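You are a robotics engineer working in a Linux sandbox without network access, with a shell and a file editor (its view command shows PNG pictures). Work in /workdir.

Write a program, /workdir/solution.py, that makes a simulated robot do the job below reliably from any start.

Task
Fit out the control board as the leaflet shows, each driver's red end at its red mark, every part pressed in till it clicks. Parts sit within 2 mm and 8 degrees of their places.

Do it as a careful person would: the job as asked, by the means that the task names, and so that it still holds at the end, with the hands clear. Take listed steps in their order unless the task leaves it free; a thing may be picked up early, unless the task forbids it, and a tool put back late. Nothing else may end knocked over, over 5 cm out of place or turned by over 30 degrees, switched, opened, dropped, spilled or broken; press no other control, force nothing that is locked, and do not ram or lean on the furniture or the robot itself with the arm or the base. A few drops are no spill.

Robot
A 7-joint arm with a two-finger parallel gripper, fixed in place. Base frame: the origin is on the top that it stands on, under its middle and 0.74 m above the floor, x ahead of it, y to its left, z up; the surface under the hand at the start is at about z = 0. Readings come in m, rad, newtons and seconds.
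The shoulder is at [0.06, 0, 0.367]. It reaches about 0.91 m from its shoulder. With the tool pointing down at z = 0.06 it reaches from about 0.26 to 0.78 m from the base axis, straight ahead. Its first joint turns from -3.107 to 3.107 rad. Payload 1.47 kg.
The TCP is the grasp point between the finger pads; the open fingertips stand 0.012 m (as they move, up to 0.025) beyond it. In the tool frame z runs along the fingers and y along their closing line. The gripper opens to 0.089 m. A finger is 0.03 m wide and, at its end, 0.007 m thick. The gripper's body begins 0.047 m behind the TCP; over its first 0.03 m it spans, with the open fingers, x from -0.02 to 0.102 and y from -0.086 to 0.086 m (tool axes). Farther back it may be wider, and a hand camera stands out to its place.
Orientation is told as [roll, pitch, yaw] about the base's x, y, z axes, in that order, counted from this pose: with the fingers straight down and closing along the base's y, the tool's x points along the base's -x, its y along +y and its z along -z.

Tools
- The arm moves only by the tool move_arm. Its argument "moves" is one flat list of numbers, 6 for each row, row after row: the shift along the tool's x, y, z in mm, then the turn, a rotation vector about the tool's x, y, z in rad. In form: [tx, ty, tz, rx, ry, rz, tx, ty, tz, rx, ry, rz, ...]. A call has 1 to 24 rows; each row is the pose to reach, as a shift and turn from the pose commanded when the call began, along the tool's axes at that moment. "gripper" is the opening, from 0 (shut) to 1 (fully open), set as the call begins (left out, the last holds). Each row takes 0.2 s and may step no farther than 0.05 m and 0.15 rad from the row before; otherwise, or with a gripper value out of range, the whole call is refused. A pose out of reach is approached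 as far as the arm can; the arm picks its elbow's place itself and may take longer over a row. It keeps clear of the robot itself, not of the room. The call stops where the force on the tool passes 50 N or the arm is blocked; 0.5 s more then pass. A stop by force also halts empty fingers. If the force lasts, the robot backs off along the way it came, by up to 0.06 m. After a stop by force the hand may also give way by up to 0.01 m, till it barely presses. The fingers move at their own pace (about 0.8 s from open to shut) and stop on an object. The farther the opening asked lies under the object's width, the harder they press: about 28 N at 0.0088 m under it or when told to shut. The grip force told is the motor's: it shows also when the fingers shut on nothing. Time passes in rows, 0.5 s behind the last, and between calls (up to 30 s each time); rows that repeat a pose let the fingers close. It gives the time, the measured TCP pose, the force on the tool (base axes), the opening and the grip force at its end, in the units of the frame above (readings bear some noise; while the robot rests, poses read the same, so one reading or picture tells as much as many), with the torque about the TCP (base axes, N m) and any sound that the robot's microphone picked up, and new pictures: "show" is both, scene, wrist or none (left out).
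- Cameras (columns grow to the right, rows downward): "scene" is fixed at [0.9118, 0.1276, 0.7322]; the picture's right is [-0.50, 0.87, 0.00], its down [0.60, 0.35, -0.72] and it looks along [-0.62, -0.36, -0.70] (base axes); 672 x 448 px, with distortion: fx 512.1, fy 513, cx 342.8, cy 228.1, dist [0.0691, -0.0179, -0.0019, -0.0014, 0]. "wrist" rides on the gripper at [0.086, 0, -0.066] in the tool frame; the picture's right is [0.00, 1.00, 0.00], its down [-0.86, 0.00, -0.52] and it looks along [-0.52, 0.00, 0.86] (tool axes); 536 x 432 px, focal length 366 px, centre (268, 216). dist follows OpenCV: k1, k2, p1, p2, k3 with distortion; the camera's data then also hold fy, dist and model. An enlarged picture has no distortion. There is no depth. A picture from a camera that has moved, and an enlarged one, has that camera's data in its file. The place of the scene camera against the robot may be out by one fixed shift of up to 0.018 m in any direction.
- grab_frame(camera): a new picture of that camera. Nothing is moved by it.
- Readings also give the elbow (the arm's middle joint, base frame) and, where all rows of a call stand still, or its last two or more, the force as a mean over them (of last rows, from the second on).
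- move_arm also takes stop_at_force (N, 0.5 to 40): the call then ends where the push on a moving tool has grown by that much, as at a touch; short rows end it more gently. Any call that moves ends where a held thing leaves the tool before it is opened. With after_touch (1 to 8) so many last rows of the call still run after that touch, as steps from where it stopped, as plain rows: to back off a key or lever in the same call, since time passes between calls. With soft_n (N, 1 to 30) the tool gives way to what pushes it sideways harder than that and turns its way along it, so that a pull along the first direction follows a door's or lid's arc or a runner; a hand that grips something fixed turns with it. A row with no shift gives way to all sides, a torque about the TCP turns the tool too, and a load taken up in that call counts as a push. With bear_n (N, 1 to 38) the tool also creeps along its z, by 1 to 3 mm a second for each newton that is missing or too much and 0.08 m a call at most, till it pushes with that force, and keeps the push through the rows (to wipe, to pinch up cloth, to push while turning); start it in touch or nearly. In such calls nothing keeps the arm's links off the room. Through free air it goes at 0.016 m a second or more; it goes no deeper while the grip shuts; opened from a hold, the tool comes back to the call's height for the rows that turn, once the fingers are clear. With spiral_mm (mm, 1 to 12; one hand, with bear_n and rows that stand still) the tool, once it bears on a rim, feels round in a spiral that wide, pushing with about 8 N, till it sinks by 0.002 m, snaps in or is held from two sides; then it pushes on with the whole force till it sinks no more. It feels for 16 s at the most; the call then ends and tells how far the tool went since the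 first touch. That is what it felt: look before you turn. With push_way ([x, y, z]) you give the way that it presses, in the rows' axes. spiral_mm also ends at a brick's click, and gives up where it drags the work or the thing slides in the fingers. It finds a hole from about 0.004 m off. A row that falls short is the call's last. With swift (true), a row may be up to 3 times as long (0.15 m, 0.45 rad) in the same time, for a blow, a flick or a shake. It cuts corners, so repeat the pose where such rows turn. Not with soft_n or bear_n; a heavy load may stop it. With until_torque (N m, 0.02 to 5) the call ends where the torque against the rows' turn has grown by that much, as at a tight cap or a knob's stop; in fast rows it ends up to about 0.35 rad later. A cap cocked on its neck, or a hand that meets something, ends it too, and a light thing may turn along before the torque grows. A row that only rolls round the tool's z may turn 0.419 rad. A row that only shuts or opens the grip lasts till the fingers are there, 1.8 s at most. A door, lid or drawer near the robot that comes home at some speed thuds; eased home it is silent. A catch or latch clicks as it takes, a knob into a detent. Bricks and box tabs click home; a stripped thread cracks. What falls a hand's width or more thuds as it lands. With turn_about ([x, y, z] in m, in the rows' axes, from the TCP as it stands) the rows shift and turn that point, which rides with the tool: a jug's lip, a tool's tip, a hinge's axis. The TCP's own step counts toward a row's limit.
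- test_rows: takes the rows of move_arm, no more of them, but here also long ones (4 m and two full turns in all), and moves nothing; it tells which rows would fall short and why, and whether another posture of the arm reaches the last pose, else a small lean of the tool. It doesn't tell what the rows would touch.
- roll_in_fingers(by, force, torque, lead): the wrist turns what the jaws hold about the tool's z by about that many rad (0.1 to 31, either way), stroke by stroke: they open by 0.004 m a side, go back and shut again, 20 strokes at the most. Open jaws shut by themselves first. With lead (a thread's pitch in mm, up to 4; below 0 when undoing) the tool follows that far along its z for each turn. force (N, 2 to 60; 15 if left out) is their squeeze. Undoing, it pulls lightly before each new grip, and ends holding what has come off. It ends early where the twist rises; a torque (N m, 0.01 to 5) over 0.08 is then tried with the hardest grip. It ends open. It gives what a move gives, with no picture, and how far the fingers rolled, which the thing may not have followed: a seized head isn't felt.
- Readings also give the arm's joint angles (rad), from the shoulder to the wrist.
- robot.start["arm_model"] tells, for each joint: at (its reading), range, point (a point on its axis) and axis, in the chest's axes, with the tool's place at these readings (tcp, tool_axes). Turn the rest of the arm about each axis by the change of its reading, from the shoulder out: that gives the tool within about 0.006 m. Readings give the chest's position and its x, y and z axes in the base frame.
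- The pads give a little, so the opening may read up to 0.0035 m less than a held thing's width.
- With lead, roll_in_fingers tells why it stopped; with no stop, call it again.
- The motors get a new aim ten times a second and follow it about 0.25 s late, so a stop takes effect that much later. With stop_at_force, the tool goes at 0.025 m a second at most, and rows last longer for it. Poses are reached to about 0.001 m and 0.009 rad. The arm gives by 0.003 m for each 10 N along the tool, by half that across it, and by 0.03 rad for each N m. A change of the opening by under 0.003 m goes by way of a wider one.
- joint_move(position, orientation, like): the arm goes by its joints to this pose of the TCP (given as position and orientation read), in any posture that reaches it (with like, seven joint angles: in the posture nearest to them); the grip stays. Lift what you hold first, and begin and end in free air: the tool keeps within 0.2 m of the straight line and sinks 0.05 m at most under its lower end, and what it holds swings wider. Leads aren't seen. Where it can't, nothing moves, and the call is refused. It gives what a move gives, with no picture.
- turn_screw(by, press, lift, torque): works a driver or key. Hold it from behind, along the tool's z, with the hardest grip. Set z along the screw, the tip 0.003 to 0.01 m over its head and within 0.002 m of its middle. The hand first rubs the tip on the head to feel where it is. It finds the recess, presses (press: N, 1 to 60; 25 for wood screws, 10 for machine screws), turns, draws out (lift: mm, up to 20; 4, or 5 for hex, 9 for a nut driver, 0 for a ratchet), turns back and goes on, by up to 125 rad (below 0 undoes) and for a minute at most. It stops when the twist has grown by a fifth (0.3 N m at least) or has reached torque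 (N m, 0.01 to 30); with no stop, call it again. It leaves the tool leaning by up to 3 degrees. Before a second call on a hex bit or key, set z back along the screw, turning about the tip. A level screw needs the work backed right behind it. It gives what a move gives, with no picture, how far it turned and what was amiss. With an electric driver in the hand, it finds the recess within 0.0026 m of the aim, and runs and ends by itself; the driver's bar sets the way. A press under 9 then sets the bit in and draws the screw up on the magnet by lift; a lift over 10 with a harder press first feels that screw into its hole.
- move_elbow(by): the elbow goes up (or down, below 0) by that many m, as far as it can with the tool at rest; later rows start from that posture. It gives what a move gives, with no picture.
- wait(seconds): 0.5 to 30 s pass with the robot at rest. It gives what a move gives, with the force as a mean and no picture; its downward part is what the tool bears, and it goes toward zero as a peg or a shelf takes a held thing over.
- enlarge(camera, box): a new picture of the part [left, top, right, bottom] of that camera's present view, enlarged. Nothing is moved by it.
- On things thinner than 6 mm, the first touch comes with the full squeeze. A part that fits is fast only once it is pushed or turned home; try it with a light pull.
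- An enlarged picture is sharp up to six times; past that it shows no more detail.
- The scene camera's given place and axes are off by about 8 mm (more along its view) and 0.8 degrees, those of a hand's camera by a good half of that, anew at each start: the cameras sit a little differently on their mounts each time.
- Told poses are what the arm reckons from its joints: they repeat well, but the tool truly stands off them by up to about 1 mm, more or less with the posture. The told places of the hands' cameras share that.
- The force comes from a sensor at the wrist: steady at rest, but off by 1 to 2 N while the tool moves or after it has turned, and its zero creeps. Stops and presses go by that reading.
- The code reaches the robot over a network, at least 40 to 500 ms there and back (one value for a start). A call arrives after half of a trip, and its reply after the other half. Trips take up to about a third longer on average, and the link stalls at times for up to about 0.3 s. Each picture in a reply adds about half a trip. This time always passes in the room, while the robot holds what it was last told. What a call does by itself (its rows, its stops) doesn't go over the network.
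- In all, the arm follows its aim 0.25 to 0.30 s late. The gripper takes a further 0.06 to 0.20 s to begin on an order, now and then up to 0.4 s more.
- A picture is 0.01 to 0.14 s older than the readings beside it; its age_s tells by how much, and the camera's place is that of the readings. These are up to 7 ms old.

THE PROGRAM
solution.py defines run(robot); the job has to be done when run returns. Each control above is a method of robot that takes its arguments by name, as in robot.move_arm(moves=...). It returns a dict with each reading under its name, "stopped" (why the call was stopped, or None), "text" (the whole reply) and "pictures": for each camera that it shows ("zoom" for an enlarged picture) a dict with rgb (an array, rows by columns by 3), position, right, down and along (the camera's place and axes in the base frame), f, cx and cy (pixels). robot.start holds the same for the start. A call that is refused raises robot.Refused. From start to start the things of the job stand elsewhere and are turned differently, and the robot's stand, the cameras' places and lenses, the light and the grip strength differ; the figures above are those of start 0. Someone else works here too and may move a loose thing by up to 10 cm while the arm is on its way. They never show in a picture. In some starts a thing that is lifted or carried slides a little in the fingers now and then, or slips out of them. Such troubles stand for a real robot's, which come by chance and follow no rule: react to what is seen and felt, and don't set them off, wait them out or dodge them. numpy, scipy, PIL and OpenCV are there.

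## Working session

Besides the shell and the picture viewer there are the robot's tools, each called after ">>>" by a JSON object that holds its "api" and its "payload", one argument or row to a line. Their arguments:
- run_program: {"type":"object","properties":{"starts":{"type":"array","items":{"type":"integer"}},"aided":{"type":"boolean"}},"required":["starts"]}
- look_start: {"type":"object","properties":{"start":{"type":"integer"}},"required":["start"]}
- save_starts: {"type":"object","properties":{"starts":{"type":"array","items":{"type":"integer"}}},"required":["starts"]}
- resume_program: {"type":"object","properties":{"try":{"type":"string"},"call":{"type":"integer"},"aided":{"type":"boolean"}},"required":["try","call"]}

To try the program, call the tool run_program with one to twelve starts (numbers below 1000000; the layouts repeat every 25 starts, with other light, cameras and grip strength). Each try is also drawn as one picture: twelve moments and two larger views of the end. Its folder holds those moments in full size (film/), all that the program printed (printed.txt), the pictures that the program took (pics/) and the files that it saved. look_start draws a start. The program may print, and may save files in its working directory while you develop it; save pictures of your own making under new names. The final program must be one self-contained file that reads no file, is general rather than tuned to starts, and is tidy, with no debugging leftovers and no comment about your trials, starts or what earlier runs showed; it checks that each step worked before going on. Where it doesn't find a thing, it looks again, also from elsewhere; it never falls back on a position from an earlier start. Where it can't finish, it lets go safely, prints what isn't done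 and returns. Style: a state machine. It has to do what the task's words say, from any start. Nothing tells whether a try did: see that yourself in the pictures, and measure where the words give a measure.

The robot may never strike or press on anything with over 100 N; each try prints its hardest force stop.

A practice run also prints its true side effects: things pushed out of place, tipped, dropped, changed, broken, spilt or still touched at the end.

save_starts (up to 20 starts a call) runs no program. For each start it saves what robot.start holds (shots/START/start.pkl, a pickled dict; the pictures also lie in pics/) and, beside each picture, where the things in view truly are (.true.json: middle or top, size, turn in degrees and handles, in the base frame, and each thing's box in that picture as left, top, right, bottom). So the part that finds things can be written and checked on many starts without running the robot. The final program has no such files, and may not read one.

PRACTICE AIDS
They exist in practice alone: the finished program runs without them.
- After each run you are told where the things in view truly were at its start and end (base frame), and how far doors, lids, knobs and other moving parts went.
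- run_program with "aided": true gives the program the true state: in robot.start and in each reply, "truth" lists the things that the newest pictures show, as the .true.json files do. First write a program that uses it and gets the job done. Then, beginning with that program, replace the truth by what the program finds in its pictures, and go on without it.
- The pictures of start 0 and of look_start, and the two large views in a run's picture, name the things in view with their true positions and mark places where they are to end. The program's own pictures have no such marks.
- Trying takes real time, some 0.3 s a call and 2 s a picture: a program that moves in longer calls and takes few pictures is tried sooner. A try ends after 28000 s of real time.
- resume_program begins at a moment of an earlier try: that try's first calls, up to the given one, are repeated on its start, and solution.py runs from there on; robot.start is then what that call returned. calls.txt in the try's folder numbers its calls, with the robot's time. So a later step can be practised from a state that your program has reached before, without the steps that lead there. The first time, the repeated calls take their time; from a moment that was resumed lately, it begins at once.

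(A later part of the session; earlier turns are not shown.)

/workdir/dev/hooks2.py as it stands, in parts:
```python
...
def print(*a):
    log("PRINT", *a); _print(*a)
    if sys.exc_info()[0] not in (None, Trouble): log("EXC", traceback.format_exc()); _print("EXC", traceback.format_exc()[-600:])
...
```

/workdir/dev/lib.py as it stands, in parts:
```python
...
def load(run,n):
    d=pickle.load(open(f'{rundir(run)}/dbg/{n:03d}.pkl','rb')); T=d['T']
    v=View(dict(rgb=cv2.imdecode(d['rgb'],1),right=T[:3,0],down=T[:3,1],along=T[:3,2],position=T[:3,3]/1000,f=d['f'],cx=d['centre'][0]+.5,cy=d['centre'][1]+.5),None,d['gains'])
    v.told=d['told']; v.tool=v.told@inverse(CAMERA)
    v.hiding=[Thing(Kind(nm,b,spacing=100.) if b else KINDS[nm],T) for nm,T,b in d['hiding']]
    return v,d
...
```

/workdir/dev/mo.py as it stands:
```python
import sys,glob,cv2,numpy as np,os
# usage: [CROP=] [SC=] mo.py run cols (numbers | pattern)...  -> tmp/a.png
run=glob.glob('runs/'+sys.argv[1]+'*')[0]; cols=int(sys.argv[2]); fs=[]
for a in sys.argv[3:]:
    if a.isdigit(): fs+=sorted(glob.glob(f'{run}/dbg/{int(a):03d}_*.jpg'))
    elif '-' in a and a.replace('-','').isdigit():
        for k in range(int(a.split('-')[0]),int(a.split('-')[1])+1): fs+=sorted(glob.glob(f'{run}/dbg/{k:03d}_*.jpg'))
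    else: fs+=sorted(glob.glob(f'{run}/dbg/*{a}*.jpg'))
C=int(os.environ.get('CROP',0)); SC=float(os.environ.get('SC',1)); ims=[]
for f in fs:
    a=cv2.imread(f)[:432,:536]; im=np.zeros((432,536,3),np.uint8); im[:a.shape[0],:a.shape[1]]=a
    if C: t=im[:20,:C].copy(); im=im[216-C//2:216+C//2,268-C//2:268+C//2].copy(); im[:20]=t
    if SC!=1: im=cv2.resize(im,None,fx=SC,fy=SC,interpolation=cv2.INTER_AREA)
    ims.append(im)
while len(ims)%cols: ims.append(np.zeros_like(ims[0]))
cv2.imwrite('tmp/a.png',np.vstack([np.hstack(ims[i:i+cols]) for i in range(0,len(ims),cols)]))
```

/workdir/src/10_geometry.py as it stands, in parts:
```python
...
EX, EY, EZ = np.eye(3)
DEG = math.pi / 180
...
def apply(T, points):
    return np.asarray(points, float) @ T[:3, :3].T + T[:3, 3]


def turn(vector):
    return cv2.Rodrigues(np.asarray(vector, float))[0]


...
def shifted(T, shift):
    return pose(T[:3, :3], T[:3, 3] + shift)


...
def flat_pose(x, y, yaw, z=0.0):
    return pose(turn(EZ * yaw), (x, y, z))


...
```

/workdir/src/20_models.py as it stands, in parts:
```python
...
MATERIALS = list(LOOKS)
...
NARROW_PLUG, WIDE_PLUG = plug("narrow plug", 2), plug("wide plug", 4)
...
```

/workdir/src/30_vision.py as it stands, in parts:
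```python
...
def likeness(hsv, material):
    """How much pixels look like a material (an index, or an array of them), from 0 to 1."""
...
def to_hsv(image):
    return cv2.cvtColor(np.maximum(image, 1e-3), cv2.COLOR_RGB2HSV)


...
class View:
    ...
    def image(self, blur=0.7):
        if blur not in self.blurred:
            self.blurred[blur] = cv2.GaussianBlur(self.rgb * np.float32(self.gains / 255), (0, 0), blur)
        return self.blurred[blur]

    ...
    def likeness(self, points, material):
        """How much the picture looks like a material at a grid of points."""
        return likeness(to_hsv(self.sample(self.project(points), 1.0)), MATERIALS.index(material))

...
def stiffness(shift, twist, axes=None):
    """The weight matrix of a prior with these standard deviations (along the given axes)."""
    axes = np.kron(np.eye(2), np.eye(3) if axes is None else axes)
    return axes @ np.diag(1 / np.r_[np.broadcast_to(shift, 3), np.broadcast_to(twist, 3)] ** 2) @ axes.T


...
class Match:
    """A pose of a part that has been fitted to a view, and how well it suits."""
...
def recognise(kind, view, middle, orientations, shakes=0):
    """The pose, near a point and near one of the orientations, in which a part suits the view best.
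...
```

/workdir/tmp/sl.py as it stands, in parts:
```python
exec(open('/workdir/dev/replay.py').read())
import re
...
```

```bash
cd /workdir; for s in 76 77 86 96; do echo "--- $s"; grep -n "PRINT\|RAKE\|PLUCK\|LAY_DOWN\|SEARCH\|LOOK_FOR\|RECOVER" runs/032_start$s/log.txt | cut -c1-170; done; grep -h "CLICK" runs/032_start*/log.txt | awk '{print $NF}' | sort | uniq -c
```

```text
--- 76
131:  553 PRINT Trouble: the part is no longer between the fingers.
132:  553 == RECOVER Z t283
548: 1470 PRINT All parts are fitted.
--- 77
476: 1523 == RAKE 24 V IN t956
480: 1558 == SEARCH 24 V IN t998
489: 1583 == PLUCK 24 V IN t1009
490: 1588   PLUCK plan wide plug w12.0 slant 1 5.0s
495: 1612 == LAY_DOWN 24 V IN t1041
497: 1642 == LOOK_FOR_IT 24 V IN t1070
640: 2006 PRINT All parts are fitted.
--- 86
222:  847 PRINT Trouble: the arm did not get through (the held thing left the tool; the commanded pose is now the measured one).
223:  847 == RECOVER E1 t467
224:  848 == LOOK_FOR_IT E1 t468
567: 1673 PRINT All parts are fitted.
--- 96
310:  819 == RAKE 10 A t463
580: 1449 PRINT All parts are fitted.
     95 0
```

```bash
cd /workdir; sed -n 122,146p runs/032_start76/log.txt | cut -c1-200; echo; sed -n 468,512p runs/032_start77/log.txt | cut -c1-200
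```

```text
  520 == INSPECT Z t261
  524    footprints rack [0.23, 0.15, 0.15, 0.12, 0.12, 0.12]
  538   #54 id STRAY axis driver mid [ -5.2 368.   11.7] yaw -32 tilt 20 q 0.42 s 0.12 (free 0.42 0.12 low -2.7) FREE d 255 13.3s
  543   #55 id axis driver mid [116.5 389.9  11.5] yaw 113 tilt 0 q 0.94 s 0.94 (free 0.94 0.94 low -0.5) rest d 172 4.3s
  543 #56 scan: loose 10 racks 4 strays 11
  545   plan axis driver w13.9 slant 0>0 final True to [330.  89.  19.] grip [ 0.  -1.6 31.9] 2.0s
  545 == REACH Z t267
  549   refit #57 q 0.91 s 0.91 [-0.48 -0.08 -0.77 | -0.1 0.1 -0.1]
  553   refit #58 q 0.00 s 0.06 [0.19 -0.27 0.31 | 0.0 0.0 0.0]
  553 PRINT Trouble: the part is no longer between the fingers.
  553 == RECOVER Z t283
  555 == INSPECT Z t287
  558    footprints rack [0.23, 0.13, 0.12, 0.12, 0.12, 0.12]
  561   #59 id axis driver mid [137.8 300.5  11.4] yaw 113 tilt 0 q 0.83 s 0.87 (free 0.83 0.86 low -0.7) rest d 231 3.1s
  561 #60 scan: loose 10 racks 4 strays 11
  561 == INSPECT Z t290
  565    footprints rack [0.48, 0.3, 0.12, 0.12, 0.11, 0.11]
  569   #61 id axis driver mid [137.8 300.3  11.4] yaw 114 tilt 0 q 0.92 s 0.91 (free 0.92 0.91 low -0.7) rest d 172 3.8s
  569 #62 scan: loose 10 racks 4 strays 11
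  571   plan axis driver w13.9 slant 0>0 final True to [330.  89.  19.] grip [ 0.  -1.6 31.9] 1.7s
  571 == REACH Z t294
  575   refit #63 q 0.89 s 0.89 [0.03 -0.13 -0.39 | -0.0 -0.0 -0.0]
  577   refit #64 q 0.87 s 0.87 [-0.04 -0.28 -0.09 | -0.2 0.0 -0.1]
  580    fingers 0.0 -> 14.0 F [ 0.2  0.2 -0.3] 28.4
  582 == BRING Z t311

 1503    boardfit [ 417.07 -177.4    -0.45] yaw -44.82 tilt [ 1.95 -1.95] s 0.79
 1503   #258 board here [-0.27 0.11 0.03 | -0.1 0.0 0.0]
 1503 SEATED FAN pokes 0 carries 1 [-0.11 0.06 0.13 | 0.3 0.1 -0.1] True
 1503 == INSPECT 24 V IN t949
 1507    footprints rack [0.89, 0.18, 0.15, 0.13, 0.12, 0.12]
 1523   #259 id wide plug mid [ 426.  -438.4    7.4] yaw -106 tilt 90 q 0.76 s 0.63 (free 0.73 0.65 low -3.6) rest d 175 15.0s
 1523 #260 scan: loose 3 racks 4 strays 6
 1523   plan wide plug None 0.9s
 1523 == RAKE 24 V IN t956
 1554 == INSPECT 24 V IN t995
 1557    footprints rack [0.31, 0.24, 0.22, 0.14, 0.13, 0.12]
 1558 #261 scan: loose 2 racks 4 strays 6
 1558 == SEARCH 24 V IN t998
 1562    footprints rack [0.86, 0.25, 0.2, 0.14, 0.13, 0.12]
 1566   #262 id wide plug mid [ 438.9 -445.3    7.5] yaw -70 tilt 90 q 0.81 s 0.75 (free 0.82 0.77 low -2.7) rest d 384 3.0s
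 1566 #263 scan: loose 3 racks 4 strays 6
 1566 == INSPECT 24 V IN t1004
 1569    footprints rack [0.83, 0.19, 0.14, 0.12, 0.12, 0.12]
 1582   #264 id wide plug mid [ 439.1 -444.6    6.1] yaw -70 tilt 89 q 0.84 s 0.76 (free 0.84 0.76 low -1.7) FREE d 178 12.7s
 1582 #265 scan: loose 3 racks 4 strays 6
 1583   plan wide plug None 0.4s
 1583 == PLUCK 24 V IN t1009
 1588   PLUCK plan wide plug w12.0 slant 1 5.0s
 1588 == REACH 24 V IN t1009
 1601   refit #266 q 0.80 s 0.65 [0.14 0.10 -0.17 | 0.5 -0.5 -0.3]
 1605   refit #267 q 0.75 s 0.63 [0.02 -0.79 0.78 | -1.0 0.5 -0.0]
 1608    fingers 10.2 -> 12.0 F [ 0.1 -0.1  0.2] 3.8
 1612 == LAY_DOWN 24 V IN t1041
 1639    ! t1065 [505.9 -74.7  36.6] F [-0.2  0.   0.3] stopped in row 6: force
 1642 == LOOK_FOR_IT 24 V IN t1070
 1646    footprints rack [0.84, 0.31, 0.17, 0.16, 0.12, 0.12]
 1650   #268 id wide plug mid [497.8 -72.5   7.5] yaw -45 tilt 90 q 0.79 s 0.71 (free 0.83 0.75 low -5.7) rest d 331 3.6s
 1650 #269 scan: loose 3 racks 4 strays 6
 1654    footprints rack [0.79, 0.57, 0.49, 0.43, 0.23, 0.18]
 1655 #270 scan: loose 3 racks 4 strays 6
 1655 == INSPECT 24 V IN t1079
 1659    footprints rack [0.52, 0.15, 0.12, 0.12, 0.11, 0.11]
 1675   #271 id wide plug mid [498.  -72.7   7.2] yaw -45 tilt 90 q 0.78 s 0.66 (free 0.82 0.71 low -2.5) rest d 176 15.5s
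 1675 #272 scan: loose 3 racks 4 strays 6
 1680   plan wide plug w23.3 slant 0>0 final False to [505. -70.   7.] grip [ 6.   0.  22.3] 5.2s
 1680 == REACH 24 V IN t1083
 1695   refit #273 q 0.80 s 0.66 [-0.31 0.07 -0.81 | -1.1 0.7 -0.2]
 1699   refit #274 q 0.82 s 0.70 [-0.10 0.22 -0.00 | 0.1 0.1 -0.1]
 1702    fingers 0.0 -> 23.1 F [ 0.1 -0.1  0.1] 26.5
 1707 == BRING 24 V IN t1118
```

>>> {"api": "run_program", "payload": {
  "starts": [83,81,82,84,85,87,88,89]
}}

```text
start 83: the program ran to its end; ended at 927 s after 608 calls; force stops 0; side effects: none; picture: runs/033_start83/film.png
truly, at the start (base frame, m): axis driver middle [0.401, 0.492, 0.012], turned -105.0 degrees; extruder driver middle [0.314, 0.452, 0.012], turned 104.0 degrees; axis driver middle [0.323, 0.416, 0.012], turned 63.0 degrees; extruder driver middle [0.357, 0.465, 0.012], turned 89.0 degrees; axis driver middle [0.415, 0.368, 0.02], turned -90.0 degrees; firmware stick middle [0.415, 0.316, 0.027], turned -90.0 degrees; narrow terminal plug middle [0.433, 0.083, 0.01], turned 104.0 degrees; wide terminal plug middle [0.204, -0.134, 0.01], turned 57.0 degrees; narrow terminal plug middle [0.151, 0.076, 0.01], turned 63.0 degrees; blade fuse middle [0.431, -0.03, 0.002], turned -38.0 degrees; bed relay middle [0.433, 0.201, 0.012], turned 103.0 degrees; blade fuse middle [0.419, 0.246, 0.002], turned -24.0 degrees; module rack middle [0.415, 0.368, 0.008], turned -90.0 degrees; control board leaflet middle [0.565, 0.259, 0.133], turned -91.0 degrees; module rack middle [0.23, 0.475, 0.008], turned -90.0 degrees; module rack middle [0.34, -0.005, 0.008], turned -90.0 degrees
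truly, at the end (base frame, m): axis driver middle [0.297, 0.23, 0.025], turned -90.0 degrees; extruder driver middle [0.297, 0.201, 0.025], turned -90.0 degrees; axis driver middle [0.297, 0.259, 0.025], turned -90.0 degrees; extruder driver middle [0.297, 0.172, 0.025], turned -90.0 degrees; axis driver middle [0.297, 0.288, 0.025], turned -90.0 degrees; firmware stick middle [0.26, 0.172, 0.036], turned -90.0 degrees; narrow terminal plug middle [0.233, 0.213, 0.024], turned -90.0 degrees; wide terminal plug middle [0.234, 0.285, 0.024], turned -89.0 degrees; narrow terminal plug middle [0.234, 0.246, 0.024], turned -90.0 degrees; blade fuse middle [0.264, 0.255, 0.024], turned -90.0 degrees; bed relay middle [0.235, 0.175, 0.025], turned -90.0 degrees; blade fuse middle [0.264, 0.288, 0.024], turned -90.0 degrees; control board leaflet middle [0.565, 0.259, 0.133], turned -91.0 degrees; module rack middle [0.415, 0.368, 0.008], turned -90.0 degrees; module rack middle [0.34, -0.005, 0.008], turned -90.0 degrees; module rack middle [0.23, -0.015, 0.008], turned -90.0 degrees
Trouble: the part is no longer between the fingers.
All parts are fitted.

start 81: the program ran to its end; ended at 984 s after 627 calls; force stops 0; side effects: none; picture: runs/033_start81/film.png
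truly, at the start (base frame, m): axis driver middle [0.491, 0.323, 0.012], turned 137.0 degrees; extruder driver middle [0.547, 0.227, 0.012], turned -14.0 degrees; axis driver middle [0.491, 0.134, 0.012], turned 106.0 degrees; extruder driver middle [0.72, 0.175, 0.012], turned 33.0 degrees; axis driver middle [0.528, 0.097, 0.012], turned 46.0 degrees; firmware stick middle [0.565, 0.149, 0.027], turned -136.0 degrees; narrow terminal plug middle [0.255, 0.08, 0.007], turned -29.0 degrees; wide terminal plug middle [0.187, -0.156, 0.01], turned -156.0 degrees; narrow terminal plug middle [0.398, -0.052, 0.01], turned -44.0 degrees; blade fuse middle [0.257, -0.325, 0.002], turned -144.0 degrees; bed relay middle [0.137, -0.28, 0.012], turned 68.0 degrees; blade fuse middle [0.175, 0.096, 0.002], turned -142.0 degrees; control board leaflet middle [0.534, -0.183, 0.133], turned -130.0 degrees; module rack middle [0.237, -0.173, 0.008], turned -135.0 degrees; module rack middle [0.602, 0.185, 0.008], turned -136.0 degrees; module rack middle [0.498, 0.244, 0.008], turned -135.0 degrees
truly, at the end (base frame, m): axis driver middle [0.373, 0.023, 0.025], turned -135.0 degrees; extruder driver middle [0.352, 0.003, 0.025], turned -135.0 degrees; axis driver middle [0.414, 0.065, 0.025], turned -135.0 degrees; extruder driver middle [0.332, -0.018, 0.025], turned -135.0 degrees; axis driver middle [0.393, 0.044, 0.025], turned -135.0 degrees; firmware stick middle [0.306, 0.009, 0.036], turned -135.0 degrees; narrow terminal plug middle [0.339, 0.08, 0.024], turned -135.0 degrees; wide terminal plug middle [0.367, 0.107, 0.024], turned -135.0 degrees; narrow terminal plug middle [0.316, 0.056, 0.024], turned -135.0 degrees; blade fuse middle [0.366, 0.064, 0.024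], turned 45.0 degrees; bed relay middle [0.29, 0.029, 0.025], turned -135.0 degrees; blade fuse middle [0.391, 0.088, 0.025], turned -135.0 degrees; control board leaflet middle [0.534, -0.183, 0.133], turned -130.0 degrees; module rack middle [0.237, -0.173, 0.008], turned -135.0 degrees
Trouble: the part is no longer between the fingers.
All parts are fitted.

start 82: the program ran to its end; ended at 831 s after 529 calls; force stops 0; side effects: none; picture: runs/033_start82/film.png
truly, at the start (base frame, m): axis driver middle [0.254, 0.616, 0.02], turned -93.0 degrees; extruder driver middle [0.061, 0.531, 0.012], turned -118.0 degrees; axis driver middle [0.067, 0.401, 0.012], turned -126.0 degrees; extruder driver middle [0.444, 0.602, 0.012], turned 179.0 degrees; axis driver middle [0.5, 0.589, 0.012], turned 130.0 degrees; firmware stick middle [0.34, 0.513, 0.027], turned -90.0 degrees; narrow terminal plug middle [0.193, 0.435, 0.01], turned -133.0 degrees; wide terminal plug middle [0.439, 0.319, 0.01], turned 147.0 degrees; narrow terminal plug middle [0.227, 0.198, 0.01], turned 133.0 degrees; blade fuse middle [0.419, 0.275, 0.002], turned -167.0 degrees; bed relay middle [0.123, 0.311, 0.012], turned -92.0 degrees; blade fuse middle [0.288, 0.11, 0.002], turned 87.0 degrees; module rack middle [0.34, 0.095, 0.008], turned -90.0 degrees; module rack middle [0.23, 0.085, 0.008], turned -90.0 degrees; control board leaflet middle [0.572, 0.333, 0.133], turned -91.0 degrees
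truly, at the end (base frame, m): axis driver middle [0.297, 0.359, 0.025], turned -90.0 degrees; extruder driver middle [0.297, 0.301, 0.025], turned -90.0 degrees; axis driver middle [0.297, 0.388, 0.025], turned -90.0 degrees; extruder driver middle [0.297, 0.272, 0.025], turned -90.0 degrees; axis driver middle [0.297, 0.33, 0.025], turned -90.0 degrees; firmware stick middle [0.26, 0.272, 0.036], turned -90.0 degrees; narrow terminal plug middle [0.233, 0.346, 0.024], turned -90.0 degrees; wide terminal plug middle [0.234, 0.385, 0.024], turned -90.0 degrees; narrow terminal plug middle [0.234, 0.313, 0.024], turned -90.0 degrees; blade fuse middle [0.264, 0.354, 0.024], turned -90.0 degrees; bed relay middle [0.235, 0.275, 0.025], turned -90.0 degrees; blade fuse middle [0.264, 0.388, 0.024], turned -90.0 degrees; module rack middle [0.23, 0.085, 0.008], turned -90.0 degrees; module rack middle [0.34, 0.095, 0.008], turned -90.0 degrees; control board leaflet middle [0.572, 0.333, 0.133], turned -91.0 degrees
All parts are fitted.

start 84: the program ran to its end; ended at 1312 s after 706 calls; force stops 0; side effects: none; picture: runs/033_start84/film.png
truly, at the start (base frame, m): axis driver middle [0.605, 0.372, 0.012], turned -149.0 degrees; extruder driver middle [0.513, 0.185, 0.012], turned 19.0 degrees; axis driver middle [0.435, 0.246, 0.01], turned -28.0 degrees; extruder driver middle [0.652, 0.265, 0.012], turned -162.0 degrees; axis driver middle [0.625, 0.14, 0.012], turned -157.0 degrees; firmware stick middle [0.642, 0.029, 0.027], turned -137.0 degrees; narrow terminal plug middle [0.364, -0.061, 0.008], turned -60.0 degrees; wide terminal plug middle [0.426, -0.098, 0.01], turned 116.0 degrees; blade fuse middle [0.534, 0.112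, 0.002], turned -3.0 degrees; blade fuse middle [0.42, -0.161, 0.002], turned -42.0 degrees; module rack middle [0.496, 0.314, 0.008], turned -103.0 degrees
truly, at the end (base frame, m): axis driver middle [0.464, 0.044, 0.025], turned -135.0 degrees; extruder driver middle [0.423, 0.003, 0.025], turned -135.0 degrees; axis driver middle [0.443, 0.023, 0.025], turned -135.0 degrees; extruder driver middle [0.402, -0.018, 0.025], turned -135.0 degrees; axis driver middle [0.484, 0.064, 0.025], turned -135.0 degrees; firmware stick middle [0.376, 0.009, 0.036], turned 45.0 degrees; narrow terminal plug middle [0.41, 0.08, 0.024], turned -135.0 degrees; wide terminal plug middle [0.437, 0.107, 0.024], turned -135.0 degrees; narrow terminal plug middle [0.386, 0.056, 0.024], turned -135.0 degrees; blade fuse middle [0.437, 0.064, 0.024], turned -135.0 degrees; bed relay middle [0.361, 0.028, 0.025], turned -135.0 degrees; blade fuse middle [0.461, 0.088, 0.024], turned -135.0 degrees; module rack middle [0.308, -0.173, 0.008], turned -135.0 degrees; module rack middle [0.223, -0.103, 0.008], turned -135.0 degrees; control board leaflet middle [0.649, -0.159, 0.133], turned -135.0 degrees
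Trouble: the part is no longer between the fingers.
Trouble: the arm did not get through (the held thing left the tool; the commanded pose is now the measured one).
Trouble: the part has slipped out of the fingers.
All parts are fitted.

start 85: the program ran to its end; ended at 1524 s after 742 calls; force stops 0; side effects: none; picture: runs/033_start85/film.png
truly, at the start (base frame, m): axis driver middle [0.231, 0.004, 0.02], turned -68.0 degrees; extruder driver middle [0.251, -0.044, 0.02], turned 112.0 degrees; axis driver middle [0.484, 0.08, 0.012], turned 177.0 degrees; extruder driver middle [0.49, 0.179, 0.012], turned -130.0 degrees; axis driver middle [0.457, 0.143, 0.012], turned 56.0 degrees; firmware stick middle [0.443, 0.037, 0.027], turned -45.0 degrees; narrow terminal plug middle [0.755, -0.348, 0.01], turned -124.0 degrees; wide terminal plug middle [0.666, -0.159, 0.01], turned 34.0 degrees; narrow terminal plug middle [0.431, -0.394, 0.01], turned 33.0 degrees; blade fuse middle [0.397, -0.161, 0.002], turned 133.0 degrees; bed relay middle [0.558, -0.056, 0.015], turned 116.0 degrees; blade fuse middle [0.644, -0.115, 0.002], turned 137.0 degrees; module rack middle [0.668, -0.343, 0.008], turned -45.0 degrees; module rack middle [0.251, -0.044, 0.008], turned -68.0 degrees; module rack middle [0.739, -0.258, 0.008], turned -45.0 degrees
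truly, at the end (base frame, m): axis driver middle [0.542, -0.122, 0.025], turned -45.0 degrees; extruder driver middle [0.583, -0.163, 0.025], turned -45.0 degrees; axis driver middle [0.501, -0.081, 0.025], turned -45.0 degrees; extruder driver middle [0.563, -0.143, 0.025], turned -45.0 degrees; axis driver middle [0.522, -0.102, 0.025], turned -45.0 degrees; firmware stick middle [0.557, -0.19, 0.036], turned 136.0 degrees; narrow terminal plug middle [0.509, -0.179, 0.024], turned -44.0 degrees; wide terminal plug middle [0.666, -0.159, 0.01], turned 34.0 degrees; narrow terminal plug middle [0.486, -0.156, 0.024], turned -45.0 degrees; blade fuse middle [0.502, -0.129, 0.024], turned -45.0 degrees; bed relay middle [0.537, -0.205, 0.025], turned -45.0 degrees; blade fuse middle [0.479, -0.105, 0.024], turned -45.0 degrees; control board leaflet middle [0.752, -0.015, 0.133], turned -36.0 degrees; module rack middle [0.668, -0.343, 0.008], turned -45.0 degrees; module rack middle [0.739, -0.258, 0.008], turned -45.0 degrees
Trouble: the arm did not get through (the held thing left the tool; the commanded pose is now the measured one).
Trouble: the part has slipped out of the fingers.
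Not done: 24 V IN.

start 87: the program ran to its end; ended at 1097 s after 613 calls; force stops 0; side effects: none; picture: runs/033_start87/film.png
truly, at the start (base frame, m): axis driver middle [0.229, 0.068, 0.02], turned -58.0 degrees; extruder driver middle [0.257, 0.024, 0.02], turned 122.0 degrees; axis driver middle [0.223, -0.048, 0.012], turned 165.0 degrees; extruder driver middle [0.269, 0.263, 0.012], turned -50.0 degrees; axis driver middle [0.385, 0.047, 0.012], turned -107.0 degrees; firmware stick middle [0.423, 0.086, 0.027], turned -41.0 degrees; narrow terminal plug middle [0.633, -0.081, 0.01], turned -85.0 degrees; wide terminal plug middle [0.804, -0.174, 0.01], turned 106.0 degrees; narrow terminal plug middle [0.532, 0.025, 0.01], turned 96.0 degrees; blade fuse middle [0.497, -0.138, 0.015], turned -123.0 degrees; bed relay middle [0.579, -0.003, 0.012], turned -10.0 degrees; blade fuse middle [0.464, -0.239, 0.002], turned 90.0 degrees; module rack middle [0.384, 0.12, 0.008], turned -41.0 degrees; control board leaflet middle [0.682, 0.1, 0.133], turned -42.0 degrees; hand wheel middle [0.219, 0.368, 0.016], turned -5.0 degrees; module rack middle [0.257, 0.024, 0.008], turned -58.0 degrees
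truly, at the end (base frame, m): axis driver middle [0.472, -0.052, 0.025], turned -45.0 degrees; extruder driver middle [0.492, -0.072, 0.025], turned -45.0 degrees; axis driver middle [0.451, -0.031, 0.025], turned -45.0 degrees; extruder driver middle [0.513, -0.093, 0.025], turned -45.0 degrees; axis driver middle [0.431, -0.011, 0.025], turned -46.0 degrees; firmware stick middle [0.487, -0.119, 0.036], turned -44.0 degrees; narrow terminal plug middle [0.439, -0.109, 0.024], turned -45.0 degrees; wide terminal plug middle [0.388, -0.058, 0.024], turned -45.0 degrees; narrow terminal plug middle [0.416, -0.085, 0.024], turned -45.0 degrees; blade fuse middle [0.432, -0.058, 0.025], turned -45.0 degrees; bed relay middle [0.467, -0.134, 0.025], turned -45.0 degrees; blade fuse middle [0.408, -0.034, 0.024], turned -45.0 degrees; control board leaflet middle [0.682, 0.1, 0.133], turned -42.0 degrees; module rack middle [0.597, -0.272, 0.008], turned -45.0 degrees; module rack middle [0.668, -0.188, 0.008], turned -45.0 degrees
Trouble: the part has slipped out of the fingers.
Trouble: the part is no longer between the fingers.
All parts are fitted.

start 88: the program ran to its end; ended at 927 s after 616 calls; force stops 0; side effects: none; picture: runs/033_start88/film.png
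truly, at the start (base frame, m): axis driver middle [0.368, 0.103, 0.012], turned 89.0 degrees; extruder driver middle [0.288, -0.113, 0.02], turned 106.0 degrees; axis driver middle [0.394, -0.181, 0.012], turned 9.0 degrees; extruder driver middle [0.302, 0.093, 0.012], turned 16.0 degrees; axis driver middle [0.459, 0.026, 0.02], turned -19.0 degrees; firmware stick middle [0.509, 0.009, 0.027], turned -19.0 degrees; narrow terminal plug middle [0.704, -0.488, 0.01], turned 175.0 degrees; wide terminal plug middle [0.752, -0.465, 0.01], turned -100.0 degrees; narrow terminal plug middle [0.631, -0.035, 0.01], turned 61.0 degrees; blade fuse middle [0.685, -0.148, 0.002], turned 59.0 degrees; bed relay middle [0.673, -0.107, 0.012], turned -131.0 degrees; blade fuse middle [0.808, -0.243, 0.002], turned 69.0 degrees; module rack middle [0.459, 0.026, 0.008], turned -19.0 degrees; module rack middle [0.288, -0.113, 0.008], turned -74.0 degrees; control board leaflet middle [0.75, 0.033, 0.133], turned -45.0 degrees; output pulley middle [0.202, 0.152, 0.007], turned -45.0 degrees
truly, at the end (base frame, m): axis driver middle [0.542, -0.122, 0.025], turned -45.0 degrees; extruder driver middle [0.563, -0.143, 0.025], turned -45.0 degrees; axis driver middle [0.522, -0.102, 0.025], turned -45.0 degrees; extruder driver middle [0.583, -0.163, 0.025], turned -45.0 degrees; axis driver middle [0.501, -0.081, 0.025], turned -45.0 degrees; firmware stick middle [0.557, -0.19, 0.036], turned -45.0 degrees; narrow terminal plug middle [0.509, -0.179, 0.024], turned -45.0 degrees; wide terminal plug middle [0.459, -0.128, 0.024], turned -45.0 degrees; narrow terminal plug middle [0.486, -0.156, 0.024], turned -45.0 degrees; blade fuse middle [0.502, -0.129, 0.024], turned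 -45.0 degrees; bed relay middle [0.537, -0.205, 0.025], turned -45.0 degrees; blade fuse middle [0.478, -0.105, 0.024], turned -45.0 degrees; control board leaflet middle [0.75, 0.033, 0.133], turned -45.0 degrees; module rack middle [0.459, 0.026, 0.008], turned -19.0 degrees; module rack middle [0.668, -0.343, 0.008], turned -45.0 degrees; module rack middle [0.739, -0.258, 0.008], turned -45.0 degrees
All parts are fitted.

start 89: the program ran to its end; ended at 888 s after 605 calls; force stops 0; side effects: none; picture: runs/033_start89/film.png
truly, at the start (base frame, m): axis driver middle [0.198, 0.503, 0.012], turned 129.0 degrees; extruder driver middle [0.299, 0.349, 0.012], turned 164.0 degrees; axis driver middle [0.098, 0.324, 0.012], turned -173.0 degrees; extruder driver middle [0.382, 0.503, 0.012], turned -48.0 degrees; axis driver middle [0.295, 0.441, 0.012], turned 114.0 degrees; firmware stick middle [0.356, 0.259, 0.027], turned -93.0 degrees; narrow terminal plug middle [0.399, 0.191, 0.01], turned -61.0 degrees; narrow terminal plug middle [0.281, -0.162, 0.01], turned 82.0 degrees; blade fuse middle [0.406, -0.09, 0.002], turned -57.0 degrees; blade fuse middle [0.408, -0.041, 0.002], turned -177.0 degrees; module rack middle [0.23, 0.375, 0.008], turned -90.0 degrees; output pulley middle [0.25, 0.565, 0.007], turned -90.0 degrees; double gear middle [0.32, 0.625, 0.012], turned -90.0 degrees; module rack middle [0.359, 0.311, 0.008], turned -93.0 degrees; output gear middle [0.225, 0.645, 0.016], turned -90.0 degrees; hand wheel middle [0.415, 0.605, 0.016], turned -50.0 degrees
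truly, at the end (base frame, m): axis driver middle [0.297, 0.13, 0.025], turned -90.0 degrees; extruder driver middle [0.297, 0.101, 0.025], turned -90.0 degrees; axis driver middle [0.297, 0.188, 0.025], turned -90.0 degrees; extruder driver middle [0.297, 0.072, 0.025], turned -90.0 degrees; axis driver middle [0.297, 0.159, 0.025], turned -90.0 degrees; firmware stick middle [0.26, 0.072, 0.036], turned -91.0 degrees; narrow terminal plug middle [0.234, 0.146, 0.024], turned -90.0 degrees; wide terminal plug middle [0.234, 0.185, 0.024], turned -90.0 degrees; narrow terminal plug middle [0.234, 0.113, 0.024], turned -90.0 degrees; blade fuse middle [0.264, 0.154, 0.024], turned -90.0 degrees; bed relay middle [0.235, 0.075, 0.025], turned -90.0 degrees; blade fuse middle [0.264, 0.188, 0.024], turned -90.0 degrees; control board leaflet middle [0.547, 0.244, 0.133], turned -94.0 degrees; module rack middle [0.359, 0.311, 0.008], turned -93.0 degrees; module rack middle [0.34, -0.105, 0.008], turned -90.0 degrees
All parts are fitted.
```

```bash
cd /workdir; grep -n "scan: \|^ *[0-9]* == \(INSPECT\|SEARCH\|LOOK\)\| id " runs/033_start85/log.txt | cut -c1-150 | sed -n '1,140p' | awk '{$2=""; print}' | cut -c1-125
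```

```text
17:  #3 id stick mid [444.5 39.9 22.1] yaw -43 tilt 0 q 0.76 s 0.68 (free 0.76 0.73 low 4.0) rest d 484 20.3s
18:  #4 id relay mid [558. -57.2 14.5] yaw -86 tilt 90 q 0.87 s 0.85 (free 0.87 0.86 low -1.2) rest d 466 14.6s
19:  #5 id narrow plug mid [ 431.5 -394.3 10. ] yaw 33 tilt 0 q 0.91 s 0.90 (free 0.91 0.90 low -0.2) rest d 417 9.0s
20:  #6 id yellow fuse mid [ 397.5 -161.7 2.2] yaw -47 tilt 87 q 0.91 s 0.88 (free 0.91 0.89 low -0.3) rest d 398 9.4s
21:  #7 id extruder driver mid [251. -45.8 20.4] yaw 112 tilt 0 q 0.93 s 0.91 (free 0.82 0.79 low 7.9) rest d 433 13.8s
22:  #8 id red fuse mid [ 643.9 -115.6 2.2] yaw -43 tilt 87 q 0.88 s 0.92 (free 0.88 0.92 low 1.3) rest d 507 14.8s
23:  #9 id axis driver mid [231.4 2.2 20.4] yaw -68 tilt 0 q 0.89 s 0.90 (free 0.84 0.78 low 7.7) rest d 462 9.4s
24:  #10 id axis driver mid [484.1 78.4 11.5] yaw 177 tilt 0 q 0.88 s 0.90 (free 0.88 0.91 low -1.4) rest d 520 9.7s
25:  #11 scan: loose 8 racks 1 strays 0
27:  #12 id narrow plug mid [ 754.1 -348.4 10. ] yaw -124 tilt 0 q 0.89 s 0.88 (free 0.91 0.90 low -0.9) rest d 387 7.5s
28:  #13 scan: loose 9 racks 3 strays 0
30:  #14 id STRAY relay mid [278.2 292.5 9.3] yaw 46 tilt 86 q 0.47 s 0.24 (free 0.47 0.24 low -5.6) FREE d 464 23.2s
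31:  #15 id STRAY axis driver mid [199.6 158.1 11.1] yaw -65 tilt 42 q 0.42 s 0.10 (free 0.42 0.10 low -4.6) FREE d 423 16.9s
32:  #16 id extruder driver mid [490.9 179.1 11.5] yaw -130 tilt 0 q 0.88 s 0.88 (free 0.88 0.89 low -0.6) rest d 432 9.8s
33:  #17 id axis driver mid [458. 142.9 11.5] yaw 56 tilt 0 q 0.87 s 0.91 (free 0.88 0.91 low -1.0) rest d 412 4.3s
34:  #18 scan: loose 11 racks 4 strays 5
36:  #19 id wide plug mid [ 666.1 -160.4 10. ] yaw 34 tilt 0 q 0.88 s 0.88 (free 0.88 0.86 low -0.8) rest d 380 2.7s
37:  #20 scan: loose 12 racks 4 strays 5
39:  #21 scan: loose 12 racks 4 strays 5
41:  #22 scan: loose 12 racks 4 strays 5
43:  #23 scan: loose 12 racks 4 strays 5
45:  #24 id STRAY relay mid [291.6 278.3 14.3] yaw 69 tilt 26 q 0.47 s 0.27 (free 0.47 0.27 low -0.1) FREE d 446 22.1s
46:  #25 id STRAY wide plug mid [204.2 232.8 7.5] yaw -80 tilt 90 q 0.56 s 0.46 (free 0.54 0.40 low 9.8) rest d 463 24.9s
47:  #26 id STRAY axis driver mid [202.9 143.4 7.6] yaw -140 tilt 56 q 0.46 s 0.13 (free 0.46 0.13 low -6.7) FREE d 428 17.8s
48:  #27 scan: loose 12 racks 4 strays 5
50:  #28 scan: loose 12 racks 4 strays 5
51:  == INSPECT X t148 MB 205/225
53:  #29 id stick mid [444.4 36.9 26.6] yaw -44 tilt 0 q 0.79 s 0.81 (free 0.75 0.71 low 4.2) rest d 193 2.7s
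54:  #30 id axis driver mid [485.2 78.9 11.4] yaw 177 tilt 0 q 0.83 s 0.90 (free 0.85 0.94 low -1.2) rest d 181 2.2s
55:  #31 id axis driver mid [458.5 142.2 11.4] yaw 56 tilt 0 q 0.86 s 0.82 (free 0.89 0.85 low -1.2) rest d 216 2.4s
56:  #32 scan: loose 12 racks 4 strays 5
92:  == INSPECT Y t210 MB 216/263
94:  #45 id extruder driver mid [490.7 179.4 11.5] yaw -130 tilt 0 q 0.85 s 0.86 (free 0.84 0.85 low -0.6) rest d 164 3.9s
95:  #46 id axis driver mid [457.8 143.3 11.4] yaw 56 tilt 0 q 0.86 s 0.90 (free 0.86 0.91 low -0.6) rest d 182 2.7s
96:  #47 scan: loose 11 racks 4 strays 5
107:  == LOOK_FOR_IT Y t247
109:  #51 id axis driver mid [538.9 114.3 9. ] yaw 54 tilt 110 q 0.91 s 0.89 (free 0.92 0.89 low -1.2) rest d 328 2.8s
110:  #52 scan: loose 11 racks 4 strays 5
112:  #53 scan: loose 11 racks 4 strays 5
113:  == INSPECT Y t257 MB 244/297
115:  #54 id axis driver mid [538.1 114.9 9. ] yaw 53 tilt 110 q 0.90 s 0.87 (free 0.91 0.89 low -0.8) rest d 179 1.7s
116:  #55 scan: loose 11 racks 4 strays 5
131:  == INSPECT Y t329 MB 232/367
133:  #69 id axis driver mid [ 424.3 -276.8 11.4] yaw 45 tilt 0 q 0.95 s 0.93 (free 0.93 0.95 low -1.0) rest d 179 1.5s
134:  #70 scan: loose 11 racks 4 strays 5
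163:  == INSPECT Z t379 MB 242/367
165:  #80 id extruder driver mid [251.8 -44.1 20.1] yaw 112 tilt 0 q 0.87 s 0.78 (free 0.86 0.77 low 7.1) rest d 173 4.7s
166:  #81 id axis driver mid [232.3 3.7 20.3] yaw -68 tilt 0 q 0.87 s 0.83 (free 0.86 0.80 low 7.6) rest d 180 3.1s
167:  #82 scan: loose 10 racks 4 strays 5
196:  == INSPECT E0 t436 MB 238/367
198:  #92 id extruder driver mid [491.3 178.9 11.4] yaw -129 tilt 0 q 0.90 s 0.91 (free 0.90 0.92 low -0.8) rest d 182 3.3s
199:  #93 scan: loose 9 racks 4 strays 5
208:  == LOOK_FOR_IT E0 t475
210:  #96 id extruder driver mid [489.7 177.6 11.5] yaw -130 tilt 0 q 0.91 s 0.90 (free 0.91 0.90 low -0.3) rest d 331 4.3s
211:  #97 scan: loose 9 racks 5 strays 5
213:  #98 scan: loose 9 racks 5 strays 5
214:  == INSPECT E0 t487 MB 244/367
216:  #99 id extruder driver mid [489.1 177.4 11.4] yaw -130 tilt 0 q 0.90 s 0.88 (free 0.91 0.89 low -0.7) rest d 182 3.8s
217:  #100 scan: loose 9 racks 5 strays 5
248:  == INSPECT E1 t552 MB 260/367
250:  #111 id extruder driver mid [251.8 -44.6 20.3] yaw 112 tilt 0 q 0.89 s 0.84 (free 0.80 0.77 low 7.8) rest d 181 4.3s
251:  #112 scan: loose 8 racks 5 strays 5
287:  == INSPECT 20 A t617 MB 246/367
289:  #125 id yellow fuse mid [ 397. -160.7 2.1] yaw -47 tilt 87 q 0.94 s 0.95 (free 0.95 0.95 low -0.6) rest d 178 2.7s
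290:  #126 scan: loose 7 racks 5 strays 5
301:  == INSPECT 20 A t664 MB 252/367
303:  #131 id yellow fuse mid [ 606.3 -301.2 17.2] yaw -90 tilt 87 q 0.95 s 0.94 (free 0.95 0.94 low 14.8) rest d 178 3.5s
304:  #132 scan: loose 7 racks 5 strays 5
340:  == INSPECT 10 A t731 MB 248/367
342:  #144 id narrow plug mid [ 670.8 -156.5 9.8] yaw 34 tilt 0 q 0.55 s 0.70 (free 0.56 0.73 low -1.2) rest d 174 3.5s
343:  #145 id red fuse mid [ 644.2 -115.3 2.1] yaw -43 tilt 87 q 0.83 s 0.80 (free 0.85 0.76 low -4.3) rest d 176 4.4s
344:  #146 scan: loose 6 racks 5 strays 5
360:  == INSPECT 10 A t788 MB 282/367
362:  #153 id red fuse mid [ 291.6 -109.1 16.1] yaw 68 tilt 91 q 0.91 s 0.91 (free 0.91 0.91 low 13.3) FREE d 178 3.0s
363:  #154 scan: loose 6 racks 5 strays 5
399:  == INSPECT HOT END t858 MB 249/367
401:  #166 id narrow plug mid [ 430.6 -395.1 9.8] yaw 33 tilt 0 q 0.89 s 0.88 (free 0.92 0.91 low -0.9) rest d 180 1.9s
402:  #167 scan: loose 5 racks 5 strays 5
435:  == INSPECT FAN t925 MB 246/367
437:  #201 id narrow plug mid [ 753.6 -348.2 9.9] yaw -123 tilt 0 q 0.84 s 0.80 (free 0.89 0.86 low -1.2) rest d 180 2.2s
438:  #202 scan: loose 4 racks 5 strays 5
482:  == SEARCH 24 V IN t1012
484:  #264 id narrow plug mid [ 662. -164. 10.] yaw 35 tilt 0 q 0.88 s 0.86 (free 0.89 0.89 low -1.2) rest d 398 2.9s
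485:  #265 scan: loose 4 racks 5 strays 5
487:  #266 id STRAY axis driver mid [208.3 166.1 4.1] yaw 73 tilt 56 q 0.45 s 0.13 (free 0.45 0.13 low -11.1) FREE d 234 4.1s
488:  #267 id STRAY axis driver mid [205.3 160.5 -2.9] yaw 78 tilt 47 q 0.41 s 0.12 (free 0.41 0.12 low -19.0) FREE d 243 4.8
489:  #268 scan: loose 4 racks 5 strays 8
492:  #269 id STRAY relay mid [285.5 305.3 6.6] yaw 57 tilt 90 q 0.49 s 0.23 (free 0.48 0.22 low 6.7) rest d 228 9.3s
493:  #270 id STRAY axis driver mid [196.3 151.6 7.8] yaw 49 tilt 23 q 0.38 s 0.08 (free 0.38 0.08 low -6.0) FREE d 216 7.8s
494:  #271 scan: loose 4 racks 5 strays 9
496:  #272 scan: loose 4 racks 5 strays 9
498:  #273 scan: loose 4 racks 5 strays 9
500:  #274 scan: loose 4 racks 5 strays 9
502:  #275 scan: loose 4 racks 5 strays 9
504:  #276 scan: loose 4 racks 5 strays 9
506:  #277 id STRAY relay mid [279.9 296.7 11.2] yaw -123 tilt 46 q 0.45 s 0.11 (free 0.45 0.11 low -4.0) FREE d 367 9.9s
507:  #278 id STRAY axis driver mid [195.4 146.4 8.6] yaw -151 tilt 30 q 0.43 s 0.06 (free 0.43 0.06 low -6.6) FREE d 381 9.8
508:  #279 scan: loose 4 racks 5 strays 12
510:  #280 scan: loose 4 racks 5 strays 22
512:  #281 scan: loose 4 racks 5 strays 24
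514:  #282 scan: loose 4 racks 5 strays 24
516:  #283 scan: loose 4 racks 5 strays 24
518:  #284 scan: loose 4 racks 5 strays 24
520:  #285 scan: loose 4 racks 5 strays 26
522:  #286 scan: loose 4 racks 5 strays 26
523:  == SEARCH 24 V IN t1128
525:  #287 scan: loose 4 racks 5 strays 26
527:  #288 scan: loose 4 racks 5 strays 26
529:  #289 scan: loose 4 racks 5 strays 26
531:  #290 scan: loose 4 racks 5 strays 26
533:  #291 scan: loose 4 racks 5 strays 26
535:  #292 scan: loose 4 racks 5 strays 26
537:  #293 scan: loose 4 racks 5 strays 26
539:  #294 scan: loose 4 racks 5 strays 33
541:  #295 id STRAY relay mid [275.4 288.1 6.6] yaw 113 tilt 90 q 0.50 s 0.15 (free 0.51 0.21 low -0.3) rest d 363 12.3s
542:  #296 scan: loose 4 racks 5 strays 34
544:  #297 scan: loose 4 racks 5 strays 40
546:  #298 scan: loose 4 racks 5 strays 40
548:  #299 scan: loose 4 racks 5 strays 40
550:  #300 scan: loose 4 racks 5 strays 40
552:  #301 id STRAY axis driver mid [203.9 143.4 11.6] yaw -87 tilt 0 q 0.46 s 0.14 (free 0.46 0.16 low 0.9) rest d 309 4.5s
553:  #302 scan: loose 4 racks 5 strays 40
555:  #303 id STRAY relay mid [305.1 281.3 19.8] yaw -19 tilt 82 q 0.56 s 0.36 (free 0.56 0.36 low 3.4) FREE d 329 13.6s
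556:  #304 scan: loose 4 racks 5 strays 41
558:  #305 scan: loose 4 racks 5 strays 41
560:  #306 scan: loose 4 racks 5 strays 41
562:  #307 scan: loose 4 racks 5 strays 41
564:  #308 scan: loose 4 racks 5 strays 41
566:  #309 scan: loose 4 racks 5 strays 41
568:  #310 scan: loose 4 racks 5 strays 41
569:  == SEARCH 24 V IN t1253
571:  #311 scan: loose 4 racks 5 strays 41
573:  #312 scan: loose 4 racks 5 strays 41
575:  #313 scan: loose 4 racks 5 strays 41
577:  #314 scan: loose 4 racks 5 strays 41
579:  #315 scan: loose 4 racks 5 strays 41
581:  #316 id STRAY axis driver mid [198.3 153.9 12.8] yaw -52 tilt 43 q 0.43 s 0.10 (free 0.43 0.10 low -2.4) FREE d 504 4.5
582:  #317 scan: loose 4 racks 5 strays 41
584:  #318 scan: loose 4 racks 5 strays 33
586:  #319 id STRAY relay mid [275.4 289.3 6.6] yaw 109 tilt 90 q 0.47 s 0.19 (free 0.47 0.21 low 5.3) rest d 533 10.7s
```

```bash
cd /workdir; python3 dev/mo.py 033_start85 2 146 144 265 264
```

```text
(no output)
```

View /workdir/tmp/a.png

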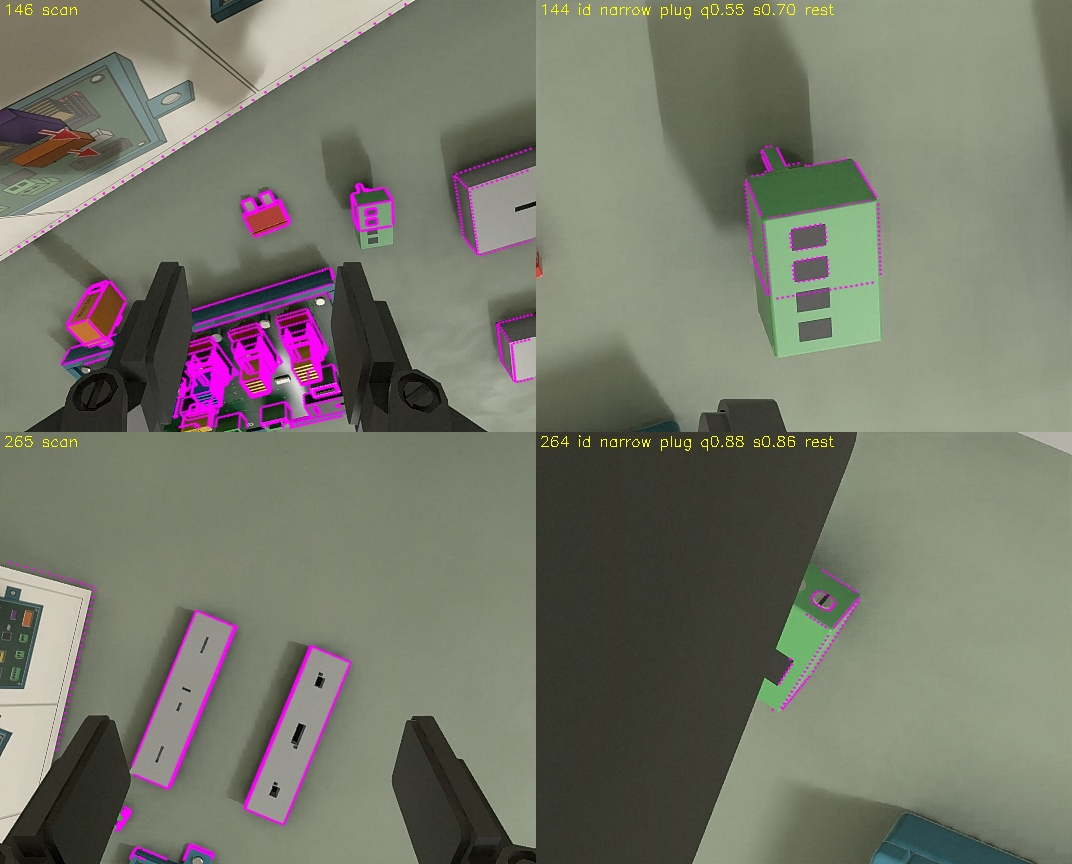

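```bash
cd /workdir; export OMP_NUM_THREADS=1 OPENBLAS_NUM_THREADS=1; cat dev/replay.py; cat > tmp/w1.py <<'E'
exec(open('/workdir/dev/replay.py').read())
run=sys.argv[1]
for n in map(int,sys.argv[2:]):
    view,d=load(run,n); print(n,d['kinds'])
    for k in (NARROW_PLUG,WIDE_PLUG):
        m=recognise(k,view,d['middle'],[turn(EZ*yaw)@T[:3,:3] for T,_ in k.rests for yaw in np.arange(24)*15*DEG])
        print(k.name,apply(m.T,k.shape.middle).round(1),'area %.0f ov %.2f s %.2f ev %.2f found %.0f merit %.0f'%(m.area,m.overlap,m.support,m.evidence,m.found,m.merit))
    T=flat_pose(0,0,34*DEG); T=shifted(T,np.array([666.1,-159.4,10])-apply(T,WIDE_PLUG.shape.middle))
    m=Match(WIDE_PLUG,T,view,stiffness(1.5,.05),(2,1,.5,.35)); print('true',apply(m.T,k.shape.middle).round(1),'area %.0f ov %.2f s %.2f ev %.2f found %.0f merit %.0f'%(m.area,m.overlap,m.support,m.evidence,m.found,m.merit))
    hsv=to_hsv(view.image(1.0)); 
    for x,y in ((310,260),(320,320),(270,185),(400,150),(220,250)): print(hsv[y,x],likeness(hsv[y,x],MATERIALS.index('green')))
E
python3 tmp/w1.py 033_start85 144; grep "^ *[0-9]* board" runs/033_start85/log.txt
```

```text
exec(open('/workdir/dev/lib.py').read())
class R: pass
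def sl(T): return math.acos(np.clip(-T[2,2],-1,1))/DEG
def world_of(run,n):
    s=int(rundir(run).split('start')[1])%25
    r=R(); r.start=pickle.load(open(f'/workdir/shots/{s}/start.pkl','rb')); w=World(Arm(r)); w.unknown=LOW
    d=pickle.load(open(f'{rundir(run)}/dbg/{n:03d}.pkl','rb'))
    for k,T in d['things']:
        if k=='board': w.board=Thing(BOARD,T)
        elif k=='leaflet': w.leaflet=Thing(LEAFLET,T)
        elif k=='rack': w.racks.append(Thing(RACK,T))
        elif k=='stray': w.strays.append(Thing(Kind('stray',[box('none',20,20,(0,25))],spacing=100.),T))
        elif k!='stand':
            so=[so for so in SOCKETS if so.kind.name==k and any(np.abs(S-T).max()<1e-3 for S in w.seats(so))]
            if so: w.seated[so[0]]=Thing(KINDS[k],T)
            else: w.loose.append(Thing(KINDS[k],T))
    return w
SO={s.name:s for s in SOCKETS}; fi=lambda x:int(np.isfinite(x).sum())
144 ['narrow plug', 'wide plug']
narrow plug [ 670.4 -157.     8.9] area 109 ov 0.65 s 0.73 ev 0.63 found 100 merit 216
wide plug [ 666.2 -159.9    8.8] area 65 ov 0.57 s 0.90 ev 0.82 found 182 merit 204
true [ 666.2 -159.8    8.9] area 66 ov 0.57 s 0.90 ev 0.82 found 182 merit 205
[118.36   0.33   0.68] 0.38465357
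[117.79   0.31   0.7 ] 0.22819039
[115.97   0.51   0.31] 1.0
[81.32  0.17  0.5 ] 0.0
[101.35   0.36   0.36] 0.6417376
    7 board (524.3 -143.5 0.0) yaw -45.1 tilt 0.0 gains [1.17 1.1  1.06]
```

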